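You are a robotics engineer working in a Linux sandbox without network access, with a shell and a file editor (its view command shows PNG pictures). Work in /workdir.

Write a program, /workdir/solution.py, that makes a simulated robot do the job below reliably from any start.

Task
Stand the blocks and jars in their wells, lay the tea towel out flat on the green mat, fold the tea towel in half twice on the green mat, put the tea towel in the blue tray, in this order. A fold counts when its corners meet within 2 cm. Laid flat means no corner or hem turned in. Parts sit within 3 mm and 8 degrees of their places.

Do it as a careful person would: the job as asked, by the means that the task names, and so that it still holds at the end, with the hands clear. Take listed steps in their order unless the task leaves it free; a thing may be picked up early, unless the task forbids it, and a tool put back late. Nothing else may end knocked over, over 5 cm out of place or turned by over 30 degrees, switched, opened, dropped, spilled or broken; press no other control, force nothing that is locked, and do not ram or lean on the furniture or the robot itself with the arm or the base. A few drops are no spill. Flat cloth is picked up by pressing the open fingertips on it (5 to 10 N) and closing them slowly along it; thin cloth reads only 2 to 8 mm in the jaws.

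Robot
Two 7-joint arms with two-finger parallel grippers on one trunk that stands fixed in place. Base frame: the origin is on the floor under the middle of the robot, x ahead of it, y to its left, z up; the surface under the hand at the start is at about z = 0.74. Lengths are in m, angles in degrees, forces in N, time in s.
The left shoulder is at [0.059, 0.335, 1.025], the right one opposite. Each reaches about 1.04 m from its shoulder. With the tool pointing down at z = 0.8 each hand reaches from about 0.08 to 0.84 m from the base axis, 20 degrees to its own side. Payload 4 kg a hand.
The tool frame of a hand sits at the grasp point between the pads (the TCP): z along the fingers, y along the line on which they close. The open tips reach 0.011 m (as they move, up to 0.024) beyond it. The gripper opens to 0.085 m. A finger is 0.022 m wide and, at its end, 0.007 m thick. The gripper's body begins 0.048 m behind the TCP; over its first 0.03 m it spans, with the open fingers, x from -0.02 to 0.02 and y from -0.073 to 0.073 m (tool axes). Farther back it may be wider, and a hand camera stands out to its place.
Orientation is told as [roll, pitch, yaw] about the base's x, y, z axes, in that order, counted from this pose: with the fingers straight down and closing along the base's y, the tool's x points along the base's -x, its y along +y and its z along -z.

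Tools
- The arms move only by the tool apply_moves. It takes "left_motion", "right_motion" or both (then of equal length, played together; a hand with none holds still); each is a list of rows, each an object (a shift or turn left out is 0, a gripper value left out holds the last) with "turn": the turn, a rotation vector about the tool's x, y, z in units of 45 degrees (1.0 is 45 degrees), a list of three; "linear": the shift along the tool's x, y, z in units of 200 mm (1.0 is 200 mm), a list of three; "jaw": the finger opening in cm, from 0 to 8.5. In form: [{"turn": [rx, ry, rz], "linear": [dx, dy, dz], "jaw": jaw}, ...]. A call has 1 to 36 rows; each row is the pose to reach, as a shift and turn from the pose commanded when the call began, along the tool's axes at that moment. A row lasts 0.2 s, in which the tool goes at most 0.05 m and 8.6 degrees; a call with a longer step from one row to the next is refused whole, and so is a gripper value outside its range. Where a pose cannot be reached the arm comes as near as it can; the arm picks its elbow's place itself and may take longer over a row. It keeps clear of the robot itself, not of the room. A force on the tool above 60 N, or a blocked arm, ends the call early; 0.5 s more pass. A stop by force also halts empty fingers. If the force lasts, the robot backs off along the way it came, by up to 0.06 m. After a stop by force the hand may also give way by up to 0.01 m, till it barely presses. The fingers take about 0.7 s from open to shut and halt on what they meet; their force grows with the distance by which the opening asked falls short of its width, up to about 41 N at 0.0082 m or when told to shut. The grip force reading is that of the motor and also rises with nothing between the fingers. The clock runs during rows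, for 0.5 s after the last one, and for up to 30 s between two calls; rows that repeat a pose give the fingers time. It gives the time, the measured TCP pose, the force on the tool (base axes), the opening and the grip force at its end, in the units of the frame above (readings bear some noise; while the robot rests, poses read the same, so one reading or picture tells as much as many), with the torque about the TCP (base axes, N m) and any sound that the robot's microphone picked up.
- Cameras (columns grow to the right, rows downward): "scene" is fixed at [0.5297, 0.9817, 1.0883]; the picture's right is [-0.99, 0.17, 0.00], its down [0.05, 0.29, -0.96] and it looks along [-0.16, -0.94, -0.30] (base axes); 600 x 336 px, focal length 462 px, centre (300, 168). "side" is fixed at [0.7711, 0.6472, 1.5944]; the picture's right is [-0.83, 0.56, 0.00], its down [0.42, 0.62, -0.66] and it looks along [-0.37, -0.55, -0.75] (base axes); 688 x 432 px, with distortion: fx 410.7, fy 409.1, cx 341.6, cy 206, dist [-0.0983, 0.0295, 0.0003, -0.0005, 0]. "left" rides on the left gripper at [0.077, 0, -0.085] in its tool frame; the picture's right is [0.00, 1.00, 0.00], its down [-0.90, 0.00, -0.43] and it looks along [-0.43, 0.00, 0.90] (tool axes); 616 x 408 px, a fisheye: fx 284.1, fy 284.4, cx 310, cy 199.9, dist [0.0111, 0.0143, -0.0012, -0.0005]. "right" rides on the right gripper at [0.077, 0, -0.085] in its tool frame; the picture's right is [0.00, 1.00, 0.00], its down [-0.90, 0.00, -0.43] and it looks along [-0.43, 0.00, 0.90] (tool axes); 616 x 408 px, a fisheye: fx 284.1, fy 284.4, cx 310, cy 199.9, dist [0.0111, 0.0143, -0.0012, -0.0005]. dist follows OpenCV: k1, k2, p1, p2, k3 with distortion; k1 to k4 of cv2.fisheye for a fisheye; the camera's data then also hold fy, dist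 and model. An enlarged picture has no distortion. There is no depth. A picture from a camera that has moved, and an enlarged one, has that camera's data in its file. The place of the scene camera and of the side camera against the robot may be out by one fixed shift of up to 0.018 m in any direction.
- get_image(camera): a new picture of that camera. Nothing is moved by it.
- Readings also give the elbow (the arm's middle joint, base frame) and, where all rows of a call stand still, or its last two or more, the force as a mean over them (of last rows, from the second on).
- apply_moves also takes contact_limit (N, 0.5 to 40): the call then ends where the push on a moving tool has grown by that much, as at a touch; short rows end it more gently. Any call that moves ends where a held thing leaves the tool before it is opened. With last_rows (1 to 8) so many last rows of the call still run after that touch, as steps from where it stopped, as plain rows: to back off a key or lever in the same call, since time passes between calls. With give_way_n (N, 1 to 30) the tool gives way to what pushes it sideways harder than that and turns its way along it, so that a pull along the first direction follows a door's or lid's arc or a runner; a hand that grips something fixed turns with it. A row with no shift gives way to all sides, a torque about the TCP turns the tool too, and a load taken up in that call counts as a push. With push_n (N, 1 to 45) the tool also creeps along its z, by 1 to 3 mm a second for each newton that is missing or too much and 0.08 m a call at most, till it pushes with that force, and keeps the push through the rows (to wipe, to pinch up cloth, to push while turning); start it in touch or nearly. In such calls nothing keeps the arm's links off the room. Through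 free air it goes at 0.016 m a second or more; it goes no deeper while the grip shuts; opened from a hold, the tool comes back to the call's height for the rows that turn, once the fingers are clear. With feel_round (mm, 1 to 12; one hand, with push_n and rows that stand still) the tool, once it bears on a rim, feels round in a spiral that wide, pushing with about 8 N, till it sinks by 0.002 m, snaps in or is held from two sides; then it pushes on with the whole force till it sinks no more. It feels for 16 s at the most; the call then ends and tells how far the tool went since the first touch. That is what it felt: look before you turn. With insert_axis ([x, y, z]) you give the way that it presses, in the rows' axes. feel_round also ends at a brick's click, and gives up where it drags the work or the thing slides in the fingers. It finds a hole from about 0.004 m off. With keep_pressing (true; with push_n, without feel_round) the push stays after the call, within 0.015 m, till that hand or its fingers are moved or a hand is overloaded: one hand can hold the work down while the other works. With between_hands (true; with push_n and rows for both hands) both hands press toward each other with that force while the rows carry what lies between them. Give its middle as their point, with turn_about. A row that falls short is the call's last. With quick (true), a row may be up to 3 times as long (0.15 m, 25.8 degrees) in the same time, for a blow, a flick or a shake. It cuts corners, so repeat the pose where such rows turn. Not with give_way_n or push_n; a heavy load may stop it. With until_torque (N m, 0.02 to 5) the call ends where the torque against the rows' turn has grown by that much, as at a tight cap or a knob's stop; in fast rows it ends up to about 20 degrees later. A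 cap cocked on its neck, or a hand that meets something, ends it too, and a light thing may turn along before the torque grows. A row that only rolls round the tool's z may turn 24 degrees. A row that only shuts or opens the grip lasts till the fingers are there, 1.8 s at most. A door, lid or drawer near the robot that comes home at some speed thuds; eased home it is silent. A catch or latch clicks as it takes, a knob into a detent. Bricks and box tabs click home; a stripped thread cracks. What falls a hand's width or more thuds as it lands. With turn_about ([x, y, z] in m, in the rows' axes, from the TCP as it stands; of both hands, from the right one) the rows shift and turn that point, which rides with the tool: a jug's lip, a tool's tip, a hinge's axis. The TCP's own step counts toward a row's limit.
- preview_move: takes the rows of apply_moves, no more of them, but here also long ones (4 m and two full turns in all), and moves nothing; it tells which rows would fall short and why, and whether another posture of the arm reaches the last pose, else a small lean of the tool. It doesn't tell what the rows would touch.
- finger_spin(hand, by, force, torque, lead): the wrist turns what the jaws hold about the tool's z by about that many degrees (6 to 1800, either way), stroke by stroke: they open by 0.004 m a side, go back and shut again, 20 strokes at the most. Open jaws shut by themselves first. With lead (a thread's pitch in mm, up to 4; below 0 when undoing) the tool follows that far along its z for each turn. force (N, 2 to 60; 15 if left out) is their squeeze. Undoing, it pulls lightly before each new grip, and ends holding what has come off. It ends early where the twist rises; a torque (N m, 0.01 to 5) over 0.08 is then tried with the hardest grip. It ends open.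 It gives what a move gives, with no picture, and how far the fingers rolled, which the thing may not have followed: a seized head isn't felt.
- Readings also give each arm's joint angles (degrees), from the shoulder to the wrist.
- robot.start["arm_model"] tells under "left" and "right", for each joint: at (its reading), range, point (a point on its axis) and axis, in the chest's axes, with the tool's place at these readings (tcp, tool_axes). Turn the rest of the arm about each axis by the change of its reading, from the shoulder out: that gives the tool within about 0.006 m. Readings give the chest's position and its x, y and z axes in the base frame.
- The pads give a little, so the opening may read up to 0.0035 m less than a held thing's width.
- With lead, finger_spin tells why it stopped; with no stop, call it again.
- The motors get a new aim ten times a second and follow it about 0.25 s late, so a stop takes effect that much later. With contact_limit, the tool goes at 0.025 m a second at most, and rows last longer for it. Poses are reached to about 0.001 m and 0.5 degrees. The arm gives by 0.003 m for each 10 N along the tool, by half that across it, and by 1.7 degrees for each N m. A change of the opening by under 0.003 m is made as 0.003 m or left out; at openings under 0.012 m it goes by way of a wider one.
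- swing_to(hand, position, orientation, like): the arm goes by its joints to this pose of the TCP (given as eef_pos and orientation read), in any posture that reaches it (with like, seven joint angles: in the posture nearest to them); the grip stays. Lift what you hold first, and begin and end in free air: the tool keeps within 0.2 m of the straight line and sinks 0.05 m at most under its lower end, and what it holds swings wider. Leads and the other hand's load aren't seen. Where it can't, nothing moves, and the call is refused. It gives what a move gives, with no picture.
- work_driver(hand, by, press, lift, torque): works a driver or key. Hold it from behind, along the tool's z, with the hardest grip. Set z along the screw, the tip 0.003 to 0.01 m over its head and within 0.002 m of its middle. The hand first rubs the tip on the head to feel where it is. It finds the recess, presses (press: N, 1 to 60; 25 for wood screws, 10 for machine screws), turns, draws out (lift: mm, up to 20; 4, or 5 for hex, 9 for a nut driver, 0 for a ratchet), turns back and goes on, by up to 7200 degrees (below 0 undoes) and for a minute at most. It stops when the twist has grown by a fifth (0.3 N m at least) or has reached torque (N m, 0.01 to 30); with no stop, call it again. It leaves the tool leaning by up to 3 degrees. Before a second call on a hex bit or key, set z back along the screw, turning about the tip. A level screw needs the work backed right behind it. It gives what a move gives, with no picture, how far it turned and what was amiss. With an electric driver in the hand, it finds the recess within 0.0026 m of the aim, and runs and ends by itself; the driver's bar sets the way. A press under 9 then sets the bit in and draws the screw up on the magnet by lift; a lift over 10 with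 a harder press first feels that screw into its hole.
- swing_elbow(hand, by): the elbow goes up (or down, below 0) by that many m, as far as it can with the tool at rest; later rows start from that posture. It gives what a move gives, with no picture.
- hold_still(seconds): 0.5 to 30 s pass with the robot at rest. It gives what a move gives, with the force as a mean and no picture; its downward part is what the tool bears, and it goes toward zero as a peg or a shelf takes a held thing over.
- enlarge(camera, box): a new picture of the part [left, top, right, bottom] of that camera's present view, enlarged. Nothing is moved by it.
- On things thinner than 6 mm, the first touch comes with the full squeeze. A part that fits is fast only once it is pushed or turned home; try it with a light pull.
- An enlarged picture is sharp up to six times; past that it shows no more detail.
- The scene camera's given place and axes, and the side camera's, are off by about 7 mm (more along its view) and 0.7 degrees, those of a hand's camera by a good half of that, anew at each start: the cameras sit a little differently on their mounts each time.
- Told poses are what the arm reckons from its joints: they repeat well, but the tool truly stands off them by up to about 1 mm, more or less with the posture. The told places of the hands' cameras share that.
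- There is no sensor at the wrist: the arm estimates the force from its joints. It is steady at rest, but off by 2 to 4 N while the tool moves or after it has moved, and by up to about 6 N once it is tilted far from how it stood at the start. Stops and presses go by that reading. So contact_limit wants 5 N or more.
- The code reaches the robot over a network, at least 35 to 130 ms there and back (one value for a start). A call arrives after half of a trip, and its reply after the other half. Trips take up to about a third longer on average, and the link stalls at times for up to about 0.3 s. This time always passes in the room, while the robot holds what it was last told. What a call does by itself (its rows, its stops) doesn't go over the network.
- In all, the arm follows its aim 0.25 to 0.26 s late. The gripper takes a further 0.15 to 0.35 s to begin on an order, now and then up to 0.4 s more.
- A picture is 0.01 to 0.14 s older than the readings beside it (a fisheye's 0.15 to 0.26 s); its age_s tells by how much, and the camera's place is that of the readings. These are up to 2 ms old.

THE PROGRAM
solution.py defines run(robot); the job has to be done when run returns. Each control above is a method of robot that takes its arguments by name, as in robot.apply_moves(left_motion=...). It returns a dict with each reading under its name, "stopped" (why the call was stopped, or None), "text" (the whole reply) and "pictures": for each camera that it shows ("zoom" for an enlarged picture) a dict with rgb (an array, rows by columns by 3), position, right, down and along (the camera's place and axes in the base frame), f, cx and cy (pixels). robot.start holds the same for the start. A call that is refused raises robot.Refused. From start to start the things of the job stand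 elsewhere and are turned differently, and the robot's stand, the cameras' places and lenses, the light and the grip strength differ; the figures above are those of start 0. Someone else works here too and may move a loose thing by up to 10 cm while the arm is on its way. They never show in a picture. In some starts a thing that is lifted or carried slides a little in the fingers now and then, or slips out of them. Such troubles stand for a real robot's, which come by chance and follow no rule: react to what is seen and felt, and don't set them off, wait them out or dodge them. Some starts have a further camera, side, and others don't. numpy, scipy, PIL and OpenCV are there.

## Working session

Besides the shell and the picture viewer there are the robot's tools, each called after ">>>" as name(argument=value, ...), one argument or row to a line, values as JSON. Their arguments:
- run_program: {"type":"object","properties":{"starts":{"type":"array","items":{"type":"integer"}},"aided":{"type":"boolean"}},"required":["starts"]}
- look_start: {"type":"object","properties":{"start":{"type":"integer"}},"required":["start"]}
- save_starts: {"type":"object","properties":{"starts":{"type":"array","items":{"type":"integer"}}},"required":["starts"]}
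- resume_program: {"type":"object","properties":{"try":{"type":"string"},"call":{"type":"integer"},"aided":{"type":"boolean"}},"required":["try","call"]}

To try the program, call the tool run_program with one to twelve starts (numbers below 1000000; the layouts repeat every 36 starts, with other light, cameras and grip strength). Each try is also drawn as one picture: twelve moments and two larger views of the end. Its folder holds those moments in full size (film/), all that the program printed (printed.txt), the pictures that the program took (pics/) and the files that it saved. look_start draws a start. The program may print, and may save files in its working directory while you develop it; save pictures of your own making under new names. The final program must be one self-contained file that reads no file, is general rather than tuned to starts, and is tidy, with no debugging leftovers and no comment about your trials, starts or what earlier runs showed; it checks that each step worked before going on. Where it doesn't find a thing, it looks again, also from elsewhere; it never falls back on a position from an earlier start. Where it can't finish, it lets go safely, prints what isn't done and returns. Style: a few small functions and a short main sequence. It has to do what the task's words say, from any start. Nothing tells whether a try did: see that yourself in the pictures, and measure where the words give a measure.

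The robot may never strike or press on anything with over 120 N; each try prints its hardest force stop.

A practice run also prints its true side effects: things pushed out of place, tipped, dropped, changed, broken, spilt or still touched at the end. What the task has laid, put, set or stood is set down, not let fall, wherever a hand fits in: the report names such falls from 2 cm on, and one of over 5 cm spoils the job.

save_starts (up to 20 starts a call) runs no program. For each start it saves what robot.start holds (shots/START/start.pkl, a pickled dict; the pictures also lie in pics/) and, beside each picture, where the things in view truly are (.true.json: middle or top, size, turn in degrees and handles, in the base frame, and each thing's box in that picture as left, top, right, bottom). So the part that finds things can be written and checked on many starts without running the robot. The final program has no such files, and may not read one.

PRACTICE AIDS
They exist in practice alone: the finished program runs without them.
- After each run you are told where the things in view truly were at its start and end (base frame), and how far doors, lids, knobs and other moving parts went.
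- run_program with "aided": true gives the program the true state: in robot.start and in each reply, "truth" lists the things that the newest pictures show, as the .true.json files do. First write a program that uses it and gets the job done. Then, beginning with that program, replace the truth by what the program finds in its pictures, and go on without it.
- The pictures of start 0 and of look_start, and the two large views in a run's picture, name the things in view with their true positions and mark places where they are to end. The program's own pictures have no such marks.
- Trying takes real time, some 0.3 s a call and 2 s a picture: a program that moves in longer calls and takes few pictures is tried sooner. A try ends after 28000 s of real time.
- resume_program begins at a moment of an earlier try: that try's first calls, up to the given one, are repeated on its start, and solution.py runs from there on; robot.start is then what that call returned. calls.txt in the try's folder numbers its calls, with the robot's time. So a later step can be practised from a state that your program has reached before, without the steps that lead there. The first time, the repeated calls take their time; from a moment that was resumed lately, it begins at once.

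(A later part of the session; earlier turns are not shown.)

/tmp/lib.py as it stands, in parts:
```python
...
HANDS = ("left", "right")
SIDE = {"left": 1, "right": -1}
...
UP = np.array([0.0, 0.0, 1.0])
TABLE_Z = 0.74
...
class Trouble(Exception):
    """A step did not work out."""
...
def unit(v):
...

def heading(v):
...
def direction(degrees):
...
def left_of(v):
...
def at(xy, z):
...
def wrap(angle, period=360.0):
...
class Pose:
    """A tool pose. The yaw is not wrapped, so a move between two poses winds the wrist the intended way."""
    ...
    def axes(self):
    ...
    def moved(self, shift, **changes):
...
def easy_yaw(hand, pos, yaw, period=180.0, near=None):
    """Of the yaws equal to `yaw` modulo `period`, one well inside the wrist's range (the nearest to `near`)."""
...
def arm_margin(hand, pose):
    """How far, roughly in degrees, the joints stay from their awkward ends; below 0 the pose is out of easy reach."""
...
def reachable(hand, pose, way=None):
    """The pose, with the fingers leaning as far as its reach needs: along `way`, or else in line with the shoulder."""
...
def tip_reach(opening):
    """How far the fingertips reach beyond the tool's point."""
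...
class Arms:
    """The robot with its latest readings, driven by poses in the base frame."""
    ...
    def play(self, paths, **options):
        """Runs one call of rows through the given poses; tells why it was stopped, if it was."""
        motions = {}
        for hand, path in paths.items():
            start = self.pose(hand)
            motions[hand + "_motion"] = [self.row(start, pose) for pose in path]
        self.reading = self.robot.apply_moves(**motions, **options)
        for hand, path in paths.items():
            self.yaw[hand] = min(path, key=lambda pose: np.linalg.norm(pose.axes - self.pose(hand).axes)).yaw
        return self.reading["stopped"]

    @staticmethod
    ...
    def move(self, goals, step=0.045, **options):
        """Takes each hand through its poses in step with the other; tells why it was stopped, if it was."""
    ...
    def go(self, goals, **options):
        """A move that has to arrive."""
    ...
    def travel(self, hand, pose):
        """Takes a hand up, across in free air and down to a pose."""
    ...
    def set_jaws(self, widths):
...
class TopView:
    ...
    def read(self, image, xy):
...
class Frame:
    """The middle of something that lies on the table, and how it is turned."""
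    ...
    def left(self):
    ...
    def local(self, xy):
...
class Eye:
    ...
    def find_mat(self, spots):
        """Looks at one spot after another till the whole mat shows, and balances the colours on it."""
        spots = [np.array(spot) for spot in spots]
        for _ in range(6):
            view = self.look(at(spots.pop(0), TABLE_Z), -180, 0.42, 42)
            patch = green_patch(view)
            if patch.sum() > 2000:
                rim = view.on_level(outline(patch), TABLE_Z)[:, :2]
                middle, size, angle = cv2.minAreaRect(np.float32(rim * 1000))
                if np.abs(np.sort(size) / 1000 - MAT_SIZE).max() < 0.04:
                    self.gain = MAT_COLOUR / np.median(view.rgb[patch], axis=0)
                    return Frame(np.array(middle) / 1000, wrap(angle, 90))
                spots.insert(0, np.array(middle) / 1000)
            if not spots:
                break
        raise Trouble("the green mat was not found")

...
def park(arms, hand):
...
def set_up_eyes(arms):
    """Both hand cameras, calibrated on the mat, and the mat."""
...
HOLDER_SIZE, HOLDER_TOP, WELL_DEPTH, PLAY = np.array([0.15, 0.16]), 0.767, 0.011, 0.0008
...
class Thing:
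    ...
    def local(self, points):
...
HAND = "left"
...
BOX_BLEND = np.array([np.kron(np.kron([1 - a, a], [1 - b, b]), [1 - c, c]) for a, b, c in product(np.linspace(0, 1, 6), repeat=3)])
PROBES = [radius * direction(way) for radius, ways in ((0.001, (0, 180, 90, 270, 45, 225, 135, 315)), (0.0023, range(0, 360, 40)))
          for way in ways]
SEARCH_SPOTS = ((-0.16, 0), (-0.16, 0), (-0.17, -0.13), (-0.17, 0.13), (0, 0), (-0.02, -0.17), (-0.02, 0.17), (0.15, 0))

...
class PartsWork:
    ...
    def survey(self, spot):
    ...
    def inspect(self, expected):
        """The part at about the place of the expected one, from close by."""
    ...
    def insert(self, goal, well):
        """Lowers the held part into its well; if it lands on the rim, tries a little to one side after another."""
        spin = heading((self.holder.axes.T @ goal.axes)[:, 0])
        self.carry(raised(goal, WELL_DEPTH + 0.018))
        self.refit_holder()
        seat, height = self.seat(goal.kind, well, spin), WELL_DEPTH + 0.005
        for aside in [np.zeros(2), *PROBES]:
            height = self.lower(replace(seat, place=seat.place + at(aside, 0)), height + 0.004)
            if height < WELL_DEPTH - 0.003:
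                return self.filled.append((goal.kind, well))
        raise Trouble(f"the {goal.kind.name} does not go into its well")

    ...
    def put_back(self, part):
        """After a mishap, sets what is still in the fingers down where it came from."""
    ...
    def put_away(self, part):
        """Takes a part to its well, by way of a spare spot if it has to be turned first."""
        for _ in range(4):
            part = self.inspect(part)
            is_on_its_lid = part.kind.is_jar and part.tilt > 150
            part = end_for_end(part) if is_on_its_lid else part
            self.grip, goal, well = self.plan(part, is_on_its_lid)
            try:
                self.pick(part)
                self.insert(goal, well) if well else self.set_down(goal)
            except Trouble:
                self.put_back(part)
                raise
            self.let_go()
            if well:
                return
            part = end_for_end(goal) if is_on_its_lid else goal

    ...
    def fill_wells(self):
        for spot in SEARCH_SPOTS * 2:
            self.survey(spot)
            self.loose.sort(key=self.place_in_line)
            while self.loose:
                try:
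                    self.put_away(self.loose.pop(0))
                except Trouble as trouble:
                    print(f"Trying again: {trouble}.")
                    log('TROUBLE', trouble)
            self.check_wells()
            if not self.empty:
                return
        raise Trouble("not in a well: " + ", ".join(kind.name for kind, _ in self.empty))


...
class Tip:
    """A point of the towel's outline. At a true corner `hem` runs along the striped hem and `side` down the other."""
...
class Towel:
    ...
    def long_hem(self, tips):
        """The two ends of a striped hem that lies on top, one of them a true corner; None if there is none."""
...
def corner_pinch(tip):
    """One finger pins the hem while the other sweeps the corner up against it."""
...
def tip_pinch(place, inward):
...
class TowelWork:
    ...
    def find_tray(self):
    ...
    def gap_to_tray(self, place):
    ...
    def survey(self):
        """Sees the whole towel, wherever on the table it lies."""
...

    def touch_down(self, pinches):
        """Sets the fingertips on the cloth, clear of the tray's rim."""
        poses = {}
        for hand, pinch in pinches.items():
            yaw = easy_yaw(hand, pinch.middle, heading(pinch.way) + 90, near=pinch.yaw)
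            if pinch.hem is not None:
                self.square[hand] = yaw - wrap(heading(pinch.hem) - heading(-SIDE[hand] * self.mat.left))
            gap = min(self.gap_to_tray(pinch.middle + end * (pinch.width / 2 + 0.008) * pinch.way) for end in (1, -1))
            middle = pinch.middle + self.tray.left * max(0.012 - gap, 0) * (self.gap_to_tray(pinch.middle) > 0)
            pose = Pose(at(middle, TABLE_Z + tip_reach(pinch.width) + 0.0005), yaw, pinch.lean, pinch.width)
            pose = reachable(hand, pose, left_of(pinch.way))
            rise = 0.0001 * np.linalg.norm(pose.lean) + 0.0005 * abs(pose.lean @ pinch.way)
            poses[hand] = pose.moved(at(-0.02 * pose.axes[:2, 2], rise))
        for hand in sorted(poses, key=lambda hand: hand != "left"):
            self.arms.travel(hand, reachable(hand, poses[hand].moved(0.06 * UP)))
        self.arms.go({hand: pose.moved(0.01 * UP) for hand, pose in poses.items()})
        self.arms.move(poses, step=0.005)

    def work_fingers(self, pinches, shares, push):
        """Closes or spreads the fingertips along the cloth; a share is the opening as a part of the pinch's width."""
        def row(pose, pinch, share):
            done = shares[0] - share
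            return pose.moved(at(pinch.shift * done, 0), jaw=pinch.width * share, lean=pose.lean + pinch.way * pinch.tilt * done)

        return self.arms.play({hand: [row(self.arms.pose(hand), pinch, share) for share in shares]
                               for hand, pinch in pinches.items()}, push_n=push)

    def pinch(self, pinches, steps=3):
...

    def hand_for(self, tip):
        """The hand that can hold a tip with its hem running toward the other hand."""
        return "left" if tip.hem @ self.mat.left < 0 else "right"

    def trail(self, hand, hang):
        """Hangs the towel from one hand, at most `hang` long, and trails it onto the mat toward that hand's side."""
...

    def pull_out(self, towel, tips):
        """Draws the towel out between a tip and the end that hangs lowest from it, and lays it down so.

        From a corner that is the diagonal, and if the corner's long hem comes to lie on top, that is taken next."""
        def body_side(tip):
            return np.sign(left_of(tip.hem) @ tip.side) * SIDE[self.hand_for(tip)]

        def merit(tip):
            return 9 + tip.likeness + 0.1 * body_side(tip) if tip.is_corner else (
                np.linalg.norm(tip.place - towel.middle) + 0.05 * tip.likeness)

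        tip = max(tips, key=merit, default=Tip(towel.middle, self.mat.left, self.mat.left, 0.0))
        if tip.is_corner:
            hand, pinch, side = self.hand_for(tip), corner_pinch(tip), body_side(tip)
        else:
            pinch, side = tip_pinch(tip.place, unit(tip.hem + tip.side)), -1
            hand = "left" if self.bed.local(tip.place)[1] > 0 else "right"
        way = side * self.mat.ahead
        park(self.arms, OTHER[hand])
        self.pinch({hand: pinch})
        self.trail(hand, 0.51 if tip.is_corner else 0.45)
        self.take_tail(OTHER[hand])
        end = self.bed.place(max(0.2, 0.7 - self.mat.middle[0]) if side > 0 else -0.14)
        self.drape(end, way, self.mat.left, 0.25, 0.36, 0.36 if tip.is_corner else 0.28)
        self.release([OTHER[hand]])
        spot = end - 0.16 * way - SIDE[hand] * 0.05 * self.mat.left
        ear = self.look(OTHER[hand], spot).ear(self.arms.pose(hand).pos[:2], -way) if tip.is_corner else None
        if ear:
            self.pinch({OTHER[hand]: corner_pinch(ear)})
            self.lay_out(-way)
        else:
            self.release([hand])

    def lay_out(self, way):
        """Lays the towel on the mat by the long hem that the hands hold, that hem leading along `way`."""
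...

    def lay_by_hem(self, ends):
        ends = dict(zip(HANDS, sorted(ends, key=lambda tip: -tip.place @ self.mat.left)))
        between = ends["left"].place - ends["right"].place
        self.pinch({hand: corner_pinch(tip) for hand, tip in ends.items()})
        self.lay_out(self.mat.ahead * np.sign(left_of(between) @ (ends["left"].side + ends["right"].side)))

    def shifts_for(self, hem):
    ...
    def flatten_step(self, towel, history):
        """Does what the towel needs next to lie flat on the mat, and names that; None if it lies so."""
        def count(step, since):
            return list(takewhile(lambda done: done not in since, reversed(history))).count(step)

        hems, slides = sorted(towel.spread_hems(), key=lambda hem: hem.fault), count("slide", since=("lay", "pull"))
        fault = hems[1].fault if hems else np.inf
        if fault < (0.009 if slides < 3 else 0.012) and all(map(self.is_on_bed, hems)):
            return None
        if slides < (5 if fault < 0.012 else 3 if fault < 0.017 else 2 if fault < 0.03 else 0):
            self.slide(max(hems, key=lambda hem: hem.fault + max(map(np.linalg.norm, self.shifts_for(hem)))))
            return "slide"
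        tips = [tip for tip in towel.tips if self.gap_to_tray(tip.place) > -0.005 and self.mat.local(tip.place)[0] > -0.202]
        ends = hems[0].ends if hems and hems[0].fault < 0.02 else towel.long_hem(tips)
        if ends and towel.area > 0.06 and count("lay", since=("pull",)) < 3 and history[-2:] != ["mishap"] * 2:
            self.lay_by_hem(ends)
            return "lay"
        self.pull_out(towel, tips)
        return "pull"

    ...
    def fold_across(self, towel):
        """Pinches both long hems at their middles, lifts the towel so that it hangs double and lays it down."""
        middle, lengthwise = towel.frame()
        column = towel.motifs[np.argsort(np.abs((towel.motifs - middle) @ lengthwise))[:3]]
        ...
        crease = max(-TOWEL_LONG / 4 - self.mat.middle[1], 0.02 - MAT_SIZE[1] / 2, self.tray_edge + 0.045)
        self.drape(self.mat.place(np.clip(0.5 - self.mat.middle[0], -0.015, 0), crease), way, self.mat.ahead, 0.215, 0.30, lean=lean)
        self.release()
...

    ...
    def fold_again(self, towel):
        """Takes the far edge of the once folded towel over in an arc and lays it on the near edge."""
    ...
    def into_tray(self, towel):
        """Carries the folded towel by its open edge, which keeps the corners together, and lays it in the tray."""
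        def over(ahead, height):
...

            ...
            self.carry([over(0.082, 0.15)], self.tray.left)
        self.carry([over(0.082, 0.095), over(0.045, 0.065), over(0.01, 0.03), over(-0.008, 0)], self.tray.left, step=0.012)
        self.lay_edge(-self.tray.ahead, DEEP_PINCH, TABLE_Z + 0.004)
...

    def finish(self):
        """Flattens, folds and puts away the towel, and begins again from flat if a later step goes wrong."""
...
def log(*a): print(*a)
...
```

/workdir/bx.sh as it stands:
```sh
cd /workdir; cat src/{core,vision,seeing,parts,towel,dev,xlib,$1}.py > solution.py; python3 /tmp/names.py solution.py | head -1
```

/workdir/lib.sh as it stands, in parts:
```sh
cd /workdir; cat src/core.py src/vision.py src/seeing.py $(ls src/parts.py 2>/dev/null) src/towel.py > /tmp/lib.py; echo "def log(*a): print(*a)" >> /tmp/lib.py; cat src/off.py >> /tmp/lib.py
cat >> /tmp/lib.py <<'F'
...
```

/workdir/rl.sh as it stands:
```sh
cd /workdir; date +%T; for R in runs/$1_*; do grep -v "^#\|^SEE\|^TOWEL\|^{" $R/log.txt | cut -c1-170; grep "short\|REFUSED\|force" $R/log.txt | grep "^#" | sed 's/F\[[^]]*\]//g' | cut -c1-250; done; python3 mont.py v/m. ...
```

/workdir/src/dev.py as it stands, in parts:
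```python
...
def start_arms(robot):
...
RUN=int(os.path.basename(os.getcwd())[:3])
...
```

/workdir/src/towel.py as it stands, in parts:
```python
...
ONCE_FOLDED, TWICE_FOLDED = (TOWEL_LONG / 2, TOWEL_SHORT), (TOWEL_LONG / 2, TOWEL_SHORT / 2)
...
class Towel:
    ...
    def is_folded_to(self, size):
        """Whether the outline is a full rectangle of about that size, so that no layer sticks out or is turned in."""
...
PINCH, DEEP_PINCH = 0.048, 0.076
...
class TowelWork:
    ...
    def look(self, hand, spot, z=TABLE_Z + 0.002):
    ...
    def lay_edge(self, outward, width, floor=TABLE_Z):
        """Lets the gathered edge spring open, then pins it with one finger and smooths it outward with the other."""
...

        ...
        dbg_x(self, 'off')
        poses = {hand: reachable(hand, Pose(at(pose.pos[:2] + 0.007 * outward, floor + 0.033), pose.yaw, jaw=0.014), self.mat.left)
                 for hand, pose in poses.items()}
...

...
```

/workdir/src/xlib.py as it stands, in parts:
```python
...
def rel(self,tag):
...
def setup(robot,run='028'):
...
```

```bash
cd /workdir && cp -r src src_053 && python3 - <<'E'
def sub(f,*pairs):
    s=open(f).read()
    for a,b in pairs:
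        assert s.count(a)==1,(f,a,s.count(a))
        s=s.replace(a,b)
    open(f,'w').write(s)
sub('src/parts.py',
('''PROBES = [radius * direction(way) for radius, ways in ((0.001, (0, 180, 90, 270, 45, 225, 135, 315)), (0.0023, range(0, 360, 40)))
          for way in ways]
''','''PROBES = [np.zeros(2)] + [0.0011 * direction(way) for way in (135, 180, 90, 315, 45, 225)]
'''),
('''        for aside in [np.zeros(2), *PROBES]:
''','''        for aside in PROBES:
'''),
('''            if height < WELL_DEPTH - 0.003:
                return self.filled.append((goal.kind, well))
''','''            if height < 0.004:
                return self.filled.append((goal.kind, well))
            if abs(height - WELL_DEPTH) > 0.0016:
                break
'''),
('''        """Lowers the held part into its well; if it lands on the rim, tries a little to one side after another."""''',
'''        """Lowers the held part into its well; as long as it lands squarely on the rim, tries a little to the sides."""'''),
('''        for _ in range(4):
            part = self.inspect(part)''','''        for _ in range(6):
            part = self.inspect(part)'''),
('''            except Trouble:
                self.put_back(part)
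                raise
''','''            except Trouble as trouble:
                print(f"Trying again: {trouble}.")
                log('TROUBLE', trouble)
                self.put_back(part)
                continue
'''),
('SEARCH_SPOTS = ((-0.16, 0), (-0.16, 0), (-0.17, -0.13), (-0.17, 0.13), (0, 0), (-0.02, -0.17), (-0.02, 0.17), (0.15, 0))',
 'SEARCH_SPOTS = ((-0.16, 0), (-0.16, 0), (0, 0), (-0.17, -0.13), (-0.17, 0.13), (-0.02, -0.17), (-0.02, 0.17), (0.15, 0))'))
sub('src/core.py',
('''        self.reading = self.robot.apply_moves(**motions, **options)
''','''        try:
            self.reading = self.robot.apply_moves(**motions, **options)
        except self.robot.Refused as refusal:
            raise Trouble(f"a move was refused ({refusal})")
'''))
s=open('src/towel.py').read()
a=s.index('    def touch_down('); b=s.index('    def work_fingers(')
s=s[:a]+'''    def touch_pose(self, hand, pinch):
        """The pose in which the fingertips just meet the cloth, clear of the tray's rim."""
        yaw = easy_yaw(hand, pinch.middle, heading(pinch.way) + 90, near=pinch.yaw)
        gap = min(self.gap_to_tray(pinch.middle + end * (pinch.width / 2 + 0.008) * pinch.way) for end in (1, -1))
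        middle = pinch.middle + self.tray.left * max(0.012 - gap, 0) * (self.gap_to_tray(pinch.middle) > 0)
        pose = Pose(at(middle, TABLE_Z + tip_reach(pinch.width) + 0.0005), yaw, pinch.lean, pinch.width)
        pose = reachable(hand, pose, left_of(pinch.way))
        sideways = pose.lean - (pose.lean @ pinch.way) * pinch.way
        rise = 0.0001 * np.linalg.norm(pose.lean) + 0.0005 * abs(pose.lean @ pinch.way)
        return pose.moved(at(0.0002 * sideways - 0.02 * pose.axes[:2, 2], rise))

    def can_reach(self, pinches):
        return all(arm_margin(hand, self.touch_pose(hand, pinch)) > -4 for hand, pinch in pinches.items())

    def touch_down(self, pinches):
        poses = {hand: self.touch_pose(hand, pinch) for hand, pinch in pinches.items()}
        for hand in sorted(poses, key=lambda hand: hand != "left"):
            if pinches[hand].hem is not None:
                self.square[hand] = poses[hand].yaw - wrap(heading(pinches[hand].hem) - heading(-SIDE[hand] * self.mat.left))
            self.arms.travel(hand, reachable(hand, poses[hand].moved(0.06 * UP)))
        self.arms.go({hand: pose.moved(0.01 * UP) for hand, pose in poses.items()})
        self.arms.move(poses, step=0.005)

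'''+s[b:]
a=s.index('    def pull_out('); b=s.index('        way = side * self.mat.ahead\n')
s=s[:a]+'''    def holds_on(self, towel, tips):
        """For each tip within reach, the best first: the hand, its pinch and the side of the hem that the cloth is on."""
        holds = []
        for tip in [*tips, Tip(towel.middle, self.mat.left, self.mat.left, 0.0)]:
            if tip.is_corner:
                hand = "left" if tip.hem @ self.mat.left < 0 else "right"
                side = np.sign(left_of(tip.hem) @ tip.side) * SIDE[hand]
                holds.append((9 + tip.likeness + 0.1 * side, hand, corner_pinch(tip), side, True))
            hand = "left" if self.bed.local(tip.place)[1] > 0 else "right"
            merit = np.linalg.norm(tip.place - towel.middle) + 0.05 * tip.likeness
            holds.append((merit, hand, tip_pinch(tip.place, unit(tip.hem + tip.side)), -1, False))
        return [hold for _, *hold in sorted(holds, key=lambda hold: (not self.can_reach({hold[1]: hold[2]}), -hold[0]))]

    def pull_out(self, hand, pinch, side, is_corner):
        """Draws the towel out between a tip and the end that hangs lowest from it, and lays it down so.

        From a corner that is the diagonal, and if the corner's long hem comes to lie on top, that is taken next."""
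'''+s[b:]
open('src/towel.py','w').write(s)
sub('src/towel.py',
('0.51 if tip.is_corner','0.51 if is_corner'),('0.36 if tip.is_corner','0.36 if is_corner'),('-way) if tip.is_corner else','-way) if is_corner else'),
('''    def hand_for(self, tip):
        """The hand that can hold a tip with its hem running toward the other hand."""
        return "left" if tip.hem @ self.mat.left < 0 else "right"

''',''),
('''    def lay_by_hem(self, ends):
        ends = dict(zip(HANDS, sorted(ends, key=lambda tip: -tip.place @ self.mat.left)))
        between = ends["left"].place - ends["right"].place
        self.pinch({hand: corner_pinch(tip) for hand, tip in ends.items()})
        self.lay_out(self.mat.ahead * np.sign(left_of(between) @ (ends["left"].side + ends["right"].side)))
''','''    def lay_by_hem(self, left, right):
        self.pinch({"left": corner_pinch(left), "right": corner_pinch(right)})
        self.lay_out(self.mat.ahead * np.sign(left_of(left.place - right.place) @ (left.side + right.side)))
'''),
('''        fault = hems[1].fault if hems else np.inf
''','''        fault, mishaps = hems[1].fault if hems else np.inf, count("mishap", since=("slide", "lay", "pull"))
'''),
('''        if slides < (5 if''','''        if slides + mishaps < (5 if'''),
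('''        ends = hems[0].ends if hems and hems[0].fault < 0.02 else towel.long_hem(tips)
        if ends and towel.area > 0.06 and count("lay", since=("pull",)) < 3 and history[-2:] != ["mishap"] * 2:
            self.lay_by_hem(ends)
            return "lay"
        self.pull_out(towel, tips)
''','''        ends = hems[0].ends if hems and hems[0].fault < 0.02 else towel.long_hem(tips) or ()
        ends = sorted(ends, key=lambda tip: -tip.place @ self.mat.left)
        if (ends and towel.area > 0.06 and count("lay", since=("pull",)) < 3 and mishaps < 2
                and self.can_reach(dict(zip(HANDS, map(corner_pinch, ends))))):
            self.lay_by_hem(*ends)
            return "lay"
        holds = self.holds_on(towel, tips)
        self.pull_out(*holds[mishaps // 2 % len(holds)])
'''),
('np.clip(0.5 - self.mat.middle[0], -0.015, 0), crease','np.clip(0.48 - self.mat.middle[0], -0.015, 0.02), crease'),
('over(0.01, 0.03), over(-0.008, 0)]','over(0.01, 0.033), over(-0.008, 0.006)]'),
)
E
cat > src/main.py <<'E'


# ---------------------------------------------------------------- the job

def run(robot):
    arms, to_do = Arms(robot), {"the blocks and jars": "not begun", "the tea towel": "not begun"}
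    try:
        eyes, mat = set_up_eyes(arms)
        for job, do in zip(list(to_do), (lambda: PartsWork(arms, eyes[HAND], mat).fill_wells(), lambda: TowelWork(arms, eyes, mat).finish())):
            try:
                do()
                del to_do[job]
            except Trouble as trouble:
                to_do[job] = trouble
        for hand in HANDS:
            park(arms, hand)
    except Trouble as trouble:
        print(f"Stopped: {trouble}.")
    print("\n".join(f"Not done: {job} ({reason})." for job, reason in to_do.items()) or "The job is done.")
E
cat > src/e9.py <<'E'
VAR=dict(steps=14,tries=1,ex=0.03,bias=0.002,short=0.003,iron=4,lean=((2.3,2),(3,2)))
def run(robot):
    arms=start_arms(robot); log(VAR)
    try:
        eyes,mat=set_up_eyes(arms)
        global SEARCH_SPOTS; SEARCH_SPOTS=SEARCH_SPOTS[:3]
        try: PartsWork(arms,eyes['left'],mat).fill_wells()
        except Trouble as e: log('PARTS FAILED',e)
        except Exception as e:
            import traceback; log(traceback.format_exc()[-700:]); arms.set_jaws({'left':0.05})
        log('== PARTS'); TowelWork(arms,eyes,mat).finish(); log('== DONE')
    except Exception as e:
        import traceback; log(traceback.format_exc()[-500:])
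E
cat > src/e11.py <<'E'
VAR=dict(steps=14,tries=1,ex=0.03,bias=0.002,short=0.003,iron=4,lean=((2.3,2),(3,2)),pics=1)
def run(robot):
    arms=start_arms(robot); log(VAR)
    try:
        eyes,mat=set_up_eyes(arms)
        log('== PARTS'); TowelWork(arms,eyes,mat).finish(); log('== DONE')
    except Exception as e:
        import traceback; log(traceback.format_exc()[-500:])
E
cat > src/e15.py <<'E'
VAR=dict(steps=12,tries=1,ex=0.03,bias=0.002,pics=1,short=0.003,iron=4,lean=((2.3,2),(3,2)))
def run(robot):
    try:
        w=setup(robot); towel=w.survey(); rel(w,'start')
        towel=w.fold_again(towel); w.tray=w.find_tray()
        w.into_tray(towel)
    except Exception as e:
        import traceback; log(traceback.format_exc()[-700:])
E
bash bx.sh e15; bash lib.sh; cat > /tmp/a.py <<'E'
import sys; sys.path.insert(0,'/workdir'); exec(open('/tmp/lib.py').read())
w=TowelWork.__new__(TowelWork); w.mat=w.bed=Frame(np.array([0.403,0.07])); w.tray=Frame(np.array([0.36,-0.33]))
for x in (0.2,0.25,0.3,0.7,0.8):
  print(x,[[int(arm_margin('left',w.touch_pose('left',tip_pinch(np.array([x,y]),direction(a))))) for a in (0,-45,-90,-135)] for y in (-0.15,0.1,0.3)])
E
python3 /tmp/a.py
```

```text
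undefined {}
0.2 [[40, 42, 42, 41], [11, 16, 14, 7], [2, 2, 2, 2]]
0.25 [[42, 42, 43, 42], [23, 27, 25, 17], [0, 1, 1, 2]]
0.3 [[44, 44, 43, 42], [29, 30, 29, 28], [5, 3, 0, 2]]
0.7 [[0, -44, 1, 2], [0, 1, 7, 17], [15, 18, 26, 35]]
0.8 [[-38, -72, 1, 2], [-23, -6, 1, 1], [-23, 1, 0, 0]]
```

>>> resume_program(
  try="028_start115",
  call=126,
  aided=true,
)

```text
start 115: the program ran to its end; ended at 406 s after 70 calls; force stops 0; side effects: none; picture: runs/054_start115/film.png
truly, at the start (base frame, m): round printing block middle [0.457, 0.418, 0.769], turned -142.0 degrees; square printing block middle [0.378, 0.557, 0.769], turned -70.0 degrees; oblong printing block middle [0.473, 0.495, 0.769], turned -82.0 degrees; three-sided printing block middle [0.396, 0.446, 0.769], turned 175.0 degrees; six-sided printing block middle [0.463, 0.557, 0.769], turned -78.0 degrees; ink jar middle [0.362, 0.375, 0.752], turned 0.0 degrees; ink jar middle [0.391, 0.494, 0.77], turned -126.0 degrees; tea towel middle [0.542, 0.165, 0.76], its own corners [[0.561, 0.021, 0.741], [0.602, 0.188, 0.741], [0.487, 0.256, 0.741], [0.476, 0.145, 0.741]], 26% lying open; green mat top [0.503, 0.12, 0.74], turned -90.0 degrees; linen tray top [0.437, -0.308, 0.744], turned -90.0 degrees; printing set board middle [0.513, 0.495, 0.748], turned -90.0 degrees; printing block holder middle [0.598, 0.495, 0.758], turned -90.0 degrees
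truly, at the end (base frame, m): round printing block middle [0.457, 0.419, 0.769], turned -142.0 degrees; square printing block middle [0.378, 0.558, 0.769], turned -70.0 degrees; oblong printing block middle [0.473, 0.496, 0.769], turned -82.0 degrees; three-sided printing block middle [0.396, 0.447, 0.769], turned 175.0 degrees; six-sided printing block middle [0.463, 0.558, 0.769], turned -78.0 degrees; ink jar middle [0.36, 0.381, 0.752], turned 0.0 degrees; ink jar middle [0.391, 0.495, 0.77], turned -126.0 degrees; tea towel middle [0.397, -0.306, 0.75], its own corners [[0.332, -0.196, 0.759], [0.33, -0.195, 0.758], [0.33, -0.197, 0.745], [0.33, -0.212, 0.745]], 24% lying open; green mat top [0.503, 0.12, 0.74], turned -90.0 degrees; linen tray top [0.433, -0.308, 0.744], turned -90.0 degrees; printing set board middle [0.513, 0.496, 0.748], turned -90.0 degrees; printing block holder middle [0.598, 0.496, 0.758], turned -90.0 degrees; blue tray middle [0.433, -0.308, 0.755], turned -90.0 degrees
```

```bash
cd /workdir && bash rl.sh 053
```

```text
02:33:51grep: runs/053_*/log.txt: No such file or directory
grep: runs/053_*/log.txt: No such file or directory
[ WARN:0@0.010] global loadsave.cpp:275 findDecoder imread_('runs/053_*/s*.jpg'): can't open/read file: check file path/integrity
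Traceback (most recent call last):
  File "/workdir/mont.py", line 11, in <module>
    mont(sys.argv[4:],int(sys.argv[2]),sys.argv[1],int(sys.argv[3]))
    ~~~~^^^^^^^^^^^^^^^^^^^^^^^^^^^^^^^^^^^^^^^^^^^^^^^^^^^^^^^^^^^^
  File "/workdir/mont.py", line 4, in mont
    ims=[cv2.cvtColor(i,cv2.COLOR_GRAY2BGR) if i.ndim==2 else i for i in ims]
                                               ^^^^^^
AttributeError: 'NoneType' object has no attribute 'ndim'
```

```bash
cd /workdir && bash rl.sh 054
```

```text
02:34:03
REL start [[160 -2 0] [156 2 0] [-161 3 2] [-156 -4 0]] at [500, 171] spread 321 w 85.1 35.2
REL pinched [[138 -3 0] [138 3 5] [-141 4 2] [-136 -3 0]] at [484, 169] spread 279 w 4.1 5.2
behind left 77 0 0.0041
behind right 77 0 0.0052
REL down [[22 -3 13] [22 3 18] [-25 4 2] [-20 -3 0]] at [368, 169] spread 50 w 4.1 5.2
REL off [[9 -3 20] [0 3 19] [-7 4 2] [-2 -3 0]] at [351, 169] spread 25 w 80.7 79.9
REL ironed [[4 -3 13] [-1 3 14] [-4 3 2] [1 -4 0]] at [343, 172] spread 16 w 49.6 49.6
shape [7.9189, 7.9329] [3.0, 7.0, 6.0, 1.0] 1.0544
TRAY [0.434, -0.3065] 0.0 0.212 0.276
REL pinched [[2 -6 54] [2 3 28] [4 4 12] [-8 -1 0]] at [400, 159] spread 55 w 6.7 12.6
behind left 77 0 0.0067
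behind right 77 0 0.0126
REL hang [[-1 -6 212] [2 3 186] [3 4 170] [-4 -2 147]] at [436, 157] spread 65 w 6.7 12.6
TRAY [0.436, -0.3075] -0.382 0.2108 0.2792
REL down [[3 -6 69] [2 3 43] [2 5 27] [-7 -2 5]] at [421, -202] spread 65 w 6.7 12.6
REL off [[-1 2 25] [1 6 21] [1 2 14] [-1 -10 6]] at [374, -202] spread 23 w 80.3 79.9
REL ironed [[2 4 18] [0 5 17] [0 3 4] [0 -12 4]] at [330, -200] spread 21 w 78.4 78.4
Traceback (most recent call last):
  File "solution.py", line 1971, in run
    w.into_tray(towel)
    ~~~~~~~~~~~^^^^^^^
  File "solution.py", line 1755, in into_tray
    raise Trouble("the towel does not lie folded in the tray")
<run_path>.Trouble: the towel does not lie folded in the tray
```

View /workdir/v/m.png

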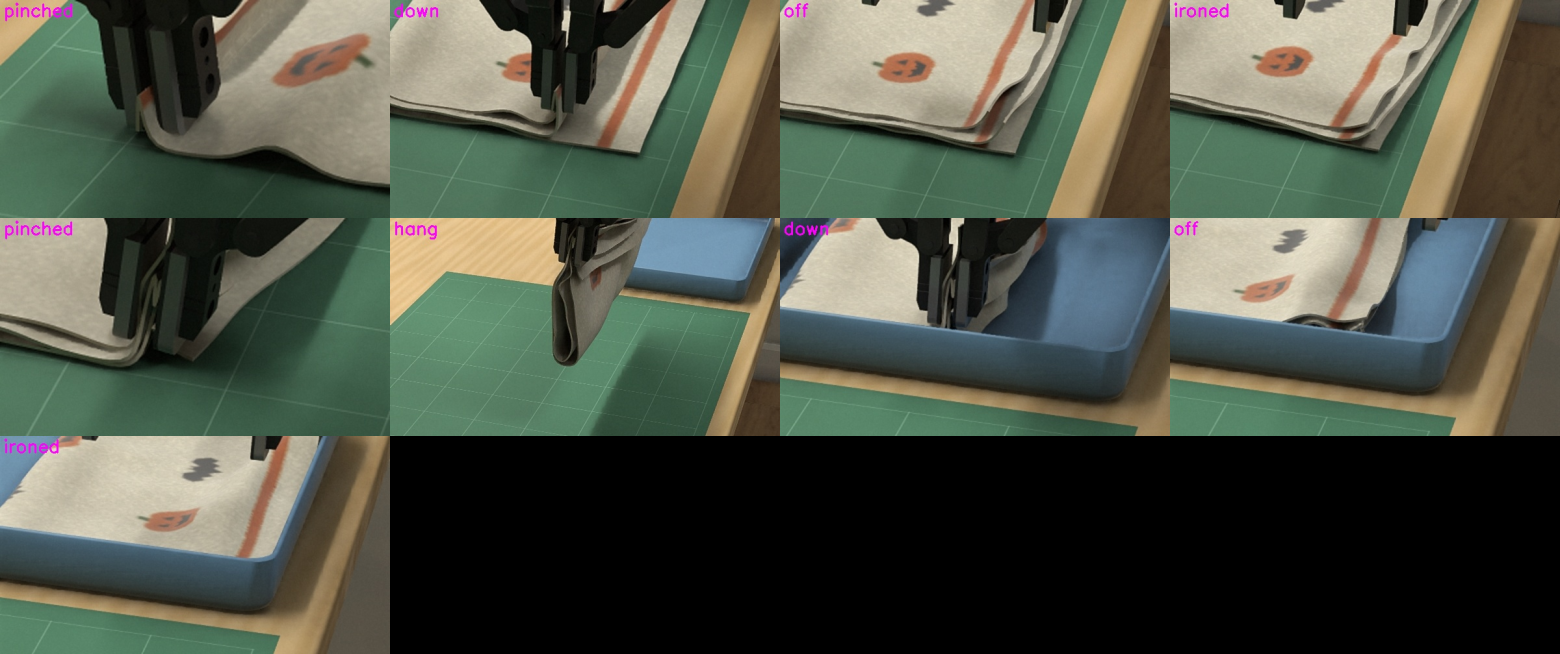

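```bash
cd /workdir && grep -h "REL\|shape" runs/051*/log.txt runs/052*/log.txt | cut -c1-130; grep -A12 "REL down" runs/054*/log.txt | tail -13 | cut -c1-260
```

```text
REL start [[5 -2 13] [-1 2 12] [-5 4 2] [0 -3 0]] at [339, 170] spread 16 w 85.1 60.3
REL pinched [[-1 0 27] [0 3 11] [1 2 9] [1 -4 4]] at [402, 167] spread 23 w 7.8 6.7
REL hang [[-1 -1 184] [0 3 169] [0 2 166] [2 -5 161]] at [437, 169] spread 24 w 7.8 6.7
REL down [[0 -1 35] [0 3 19] [0 2 16] [1 -5 11]] at [425, -200] spread 24 w 7.8 6.7
REL off [[0 0 12] [-3 2 6] [2 1 5] [0 -3 4]] at [391, -199] spread 9 w 80.3 80.3
REL ironed [[-2 0 8] [-2 2 6] [-2 1 5] [6 -4 4]] at [376, -195] spread 10 w 78.1 78.4
shape [3.2438, 7.4175] [7.0, 7.0, 8.0, 10.0] 1.0094
REL start [[5 -2 13] [-1 2 12] [-5 4 2] [0 -3 0]] at [339, 170] spread 16 w 85.1 60.3
REL pinched [[-2 -2 44] [1 1 15] [2 4 7] [0 -4 1]] at [399, 168] spread 43 w 11.1 7.0
REL hang [[-3 0 202] [1 2 172] [3 3 166] [0 -5 155]] at [435, 168] spread 47 w 11.1 7.0
REL down [[-2 0 53] [0 3 23] [2 2 14] [0 -6 6]] at [420, -200] spread 47 w 11.1 7.0
REL off [[-8 0 13] [-7 3 5] [-4 1 4] [20 -4 4]] at [384, -202] spread 30 w 80.3 79.9
REL ironed [[-4 4 7] [-8 4 6] [-6 2 4] [19 -10 4]] at [377, -196] spread 31 w 78.4 78.8
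shape [3.3844, 5.62] [10.0, 8.0, 6.0, 8.0] 0.9952
REL down [[3 -6 69] [2 3 43] [2 5 27] [-7 -2 5]] at [421, -202] spread 65 w 6.7 12.6
# 57 enlarge 2s    
# 58 mv 17s 378.8 l [0.3897 -0.2085 0.7827] [0.0 -0.1 -90.6] F[1.3 0.8 -0.4] w0.0803 g0 e[0.24 0.02 1.25] | r [0.3896 -0.4053 0.7831] [0.1 0.1 89.5] F[1.7 -2.1 -0.1] w0.0799 g0 e[0.28 -0.37 1.38]  
# 59 mv 1s 379.8 l [0.3898 -0.208 0.8278] [0.0 -0.1 -90.6] F[0.0 0.6 0.2] w0.0803 g0 e[0.24 0.03 1.27] | r [0.3893 -0.4054 0.8277] [0.0 0.1 89.5] F[1.9 -0.4 1.3] w0.0799 g0 e[0.23 -0.36 1.41]  
REL off [[-1 2 25] [1 6 21] [1 2 14] [-1 -10 6]] at [374, -202] spread 23 w 80.3 79.9
# 60 enlarge 1s    
# 61 mv 6s 382.4 l [0.4182 -0.2084 0.7761] [-0.1 -0.1 -90.7] F[1.4 -0.5 1.2] w0.0144 g0 e[0.26 0.02 1.23] | r [0.4175 -0.4052 0.7764] [0.3 0.1 89.5] F[1.5 -1.9 1.2] w0.0141 g0 e[0.29 -0.37 1.37]  
# 62 mv 35s 387.1 l [0.3862 -0.2086 0.7627] [-0.2 0.0 -90.6] F[1.6 1.5 1.0] w0.0784 g0 e[0.24 0.02 1.24] | r [0.385 -0.4047 0.7657] [0.3 0.0 89.5] F[3.0 -0.3 1.8] w0.0784 g0 e[0.29 -0.37 1.37]  
# 63 mv 9s 388.3 l [0.3865 -0.2086 0.8226] [-0.2 0.1 -90.6] F[0.5 2.3 -1.1] w0.0784 g0 e[0.24 0.03 1.26] | r [0.3847 -0.4051 0.8261] [0.1 0.1 89.6] F[2.0 0.0 -0.1] w0.0784 g0 e[0.23 -0.36 1.41]  
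REL ironed [[2 4 18] [0 5 17] [0 3 4] [0 -12 4]] at [330, -200] spread 21 w 78.4 78.4
# 64 enlarge 1s    
# 65 mv 1s 389.4 l [0.3866 -0.2084 0.9004] [-0.2 0.0 -90.6] F[0.4 0.8 -1.9] w0.0784 g0 e[0.22 0.05 1.29]  
# 66 swing_to 10s 399.0 l [0.4502 0.5499 0.9699] [0.0 0.2 179.9] F[1.7 -0.6 1.4] w0.0784 g0 e[0.2 0.41 1.41]  
```

```bash
cd /workdir && sed -n 178,186p runs/054_start115/calls.txt | cut -c1-150; python3 - <<'E'
s=open('src/towel.py').read()
a='''floor + 0.033), pose.yaw, jaw=0.014), self.mat.left)'''
assert a in s
s=s.replace(a,'''floor + 0.033), pose.yaw, VAR['il'] * outward, 0.014), self.mat.left)''')
open('src/towel.py','w').write(s)
E
cat > src/e15.py <<'E'
VAR=dict(steps=12,tries=1,ex=0.03,bias=0.002,pics=1,short=0.003,iron={55:4,56:7}[RUN],il={55:2,56:2}[RUN],lean=((2.3,2),(3,2)))
def run(robot):
    try:
        w=setup(robot)
        w.lay_edge(-w.tray.ahead, DEEP_PINCH, TABLE_Z + 0.004)
        park(w.arms,'left'); w.look("right", w.tray.middle, TABLE_Z + 0.012).is_folded_to(TWICE_FOLDED)
    except Exception as e:
        import traceback; log(traceback.format_exc()[-700:])
E
bash bx.sh e15
```

```text
178 368.6 s enlarge
179 371.8 s apply_moves
180 371.9 s enlarge
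181 372.0 s enlarge
182 376.0 s apply_moves
183 376.1 s enlarge
184 378.8 s apply_moves
185 379.8 s apply_moves
186 380.0 s enlarge
undefined {}
```

>>> resume_program(
  try="054_start115",
  call=182,
  aided=true,
)

```text
start 115: the program ran to its end; ended at 408 s after 18 calls; force stops 0; side effects: none; picture: runs/055_start115/film.png
truly, at the start (base frame, m): round printing block middle [0.457, 0.418, 0.769], turned -142.0 degrees; square printing block middle [0.378, 0.557, 0.769], turned -70.0 degrees; oblong printing block middle [0.473, 0.495, 0.769], turned -82.0 degrees; three-sided printing block middle [0.396, 0.446, 0.769], turned 175.0 degrees; six-sided printing block middle [0.463, 0.557, 0.769], turned -78.0 degrees; ink jar middle [0.362, 0.375, 0.752], turned 0.0 degrees; ink jar middle [0.391, 0.494, 0.77], turned -126.0 degrees; tea towel middle [0.542, 0.165, 0.76], its own corners [[0.561, 0.021, 0.741], [0.602, 0.188, 0.741], [0.487, 0.256, 0.741], [0.476, 0.145, 0.741]], 26% lying open; green mat top [0.503, 0.12, 0.74], turned -90.0 degrees; linen tray top [0.437, -0.308, 0.744], turned -90.0 degrees; printing set board middle [0.513, 0.495, 0.748], turned -90.0 degrees; printing block holder middle [0.598, 0.495, 0.758], turned -90.0 degrees
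truly, at the end (base frame, m): round printing block middle [0.457, 0.419, 0.769], turned -142.0 degrees; square printing block middle [0.378, 0.558, 0.769], turned -70.0 degrees; oblong printing block middle [0.473, 0.496, 0.769], turned -82.0 degrees; three-sided printing block middle [0.396, 0.447, 0.769], turned 175.0 degrees; six-sided printing block middle [0.463, 0.558, 0.769], turned -78.0 degrees; ink jar middle [0.36, 0.381, 0.752], turned 0.0 degrees; ink jar middle [0.391, 0.495, 0.77], turned -126.0 degrees; tea towel middle [0.413, -0.308, 0.749], its own corners [[0.369, -0.187, 0.755], [0.367, -0.185, 0.754], [0.366, -0.187, 0.75], [0.363, -0.203, 0.747]], 25% lying open; green mat top [0.503, 0.12, 0.74], turned -90.0 degrees; linen tray top [0.435, -0.308, 0.744], turned -91.0 degrees; printing set board middle [0.513, 0.496, 0.748], turned -90.0 degrees; printing block holder middle [0.598, 0.496, 0.758], turned -90.0 degrees; blue tray middle [0.435, -0.308, 0.755], turned -91.0 degrees
```

>>> resume_program(
  try="054_start115",
  call=182,
  aided=true,
)

```text
start 115: the program ran to its end; ended at 408 s after 18 calls; force stops 0; side effects: none; picture: runs/056_start115/film.png
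truly, at the start (base frame, m): round printing block middle [0.457, 0.418, 0.769], turned -142.0 degrees; square printing block middle [0.378, 0.557, 0.769], turned -70.0 degrees; oblong printing block middle [0.473, 0.495, 0.769], turned -82.0 degrees; three-sided printing block middle [0.396, 0.446, 0.769], turned 175.0 degrees; six-sided printing block middle [0.463, 0.557, 0.769], turned -78.0 degrees; ink jar middle [0.362, 0.375, 0.752], turned 0.0 degrees; ink jar middle [0.391, 0.494, 0.77], turned -126.0 degrees; tea towel middle [0.542, 0.165, 0.76], its own corners [[0.561, 0.021, 0.741], [0.602, 0.188, 0.741], [0.487, 0.256, 0.741], [0.476, 0.145, 0.741]], 26% lying open; green mat top [0.503, 0.12, 0.74], turned -90.0 degrees; linen tray top [0.437, -0.308, 0.744], turned -90.0 degrees; printing set board middle [0.513, 0.495, 0.748], turned -90.0 degrees; printing block holder middle [0.598, 0.495, 0.758], turned -90.0 degrees
truly, at the end (base frame, m): round printing block middle [0.457, 0.419, 0.769], turned -142.0 degrees; square printing block middle [0.378, 0.558, 0.769], turned -70.0 degrees; oblong printing block middle [0.473, 0.496, 0.769], turned -82.0 degrees; three-sided printing block middle [0.396, 0.447, 0.769], turned 175.0 degrees; six-sided printing block middle [0.463, 0.558, 0.769], turned -78.0 degrees; ink jar middle [0.36, 0.381, 0.752], turned 0.0 degrees; ink jar middle [0.391, 0.495, 0.77], turned -126.0 degrees; tea towel middle [0.438, -0.304, 0.748], its own corners [[0.37, -0.194, 0.755], [0.368, -0.193, 0.754], [0.366, -0.196, 0.751], [0.367, -0.211, 0.747]], 26% lying open; green mat top [0.503, 0.12, 0.74], turned -90.0 degrees; linen tray top [0.436, -0.308, 0.744], turned -90.0 degrees; printing set board middle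 [0.513, 0.496, 0.748], turned -90.0 degrees; printing block holder middle [0.598, 0.496, 0.758], turned -90.0 degrees; blue tray middle [0.436, -0.308, 0.755], turned -90.0 degrees
```

```bash
cd /workdir; grep -h "REL\|shape\|Trace" runs/05[56]*/log.txt | cut -c1-130; python3 mont.py v/m.png 3 500 runs/05[56]*/s*.jpg
```

```text
REL down [[4 -6 69] [2 3 43] [2 5 27] [-8 -2 5]] at [422, -202] spread 65 w 6.7 12.6
REL off [[0 2 25] [0 6 22] [2 2 14] [-2 -10 6]] at [374, -202] spread 23 w 80.3 79.9
REL ironed [[3 4 14] [1 6 13] [0 4 9] [-3 -12 6]] at [366, -190] spread 20 w 78.8 78.1
shape [11.2899, 11.8677] [14.0, 12.0, 6.0, 10.0] 1.0305
REL down [[4 -6 69] [2 3 43] [2 5 27] [-8 -2 5]] at [422, -202] spread 65 w 6.7 12.6
REL off [[-1 3 23] [1 5 21] [1 2 13] [-1 -11 6]] at [373, -202] spread 22 w 79.9 79.9
REL ironed [[2 4 14] [0 6 13] [-2 2 10] [-1 -12 6]] at [368, -198] spread 19 w 78.4 78.4
shape [6.0281, 6.2001] [2.0, 8.0, 7.0, 7.0] 1.0196
```

```bash
cd /workdir && python3 mont.py v/m.png 3 520 runs/056*/s*.jpg runs/056*/t*.jpg runs/054*/s0[45]*.jpg; ls runs/054*/*.jpg
```

```text
runs/054_start115/b016.jpg
runs/054_start115/b017.jpg
runs/054_start115/b049.jpg
runs/054_start115/b050.jpg
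runs/054_start115/s014.jpg
runs/054_start115/s019.jpg
runs/054_start115/s022.jpg
runs/054_start115/s026.jpg
runs/054_start115/s047.jpg
runs/054_start115/s052.jpg
runs/054_start115/s057.jpg
runs/054_start115/s060.jpg
runs/054_start115/s064.jpg
runs/054_start115/t005.jpg
runs/054_start115/t032.jpg
runs/054_start115/t034.jpg
runs/054_start115/t070.jpg
```

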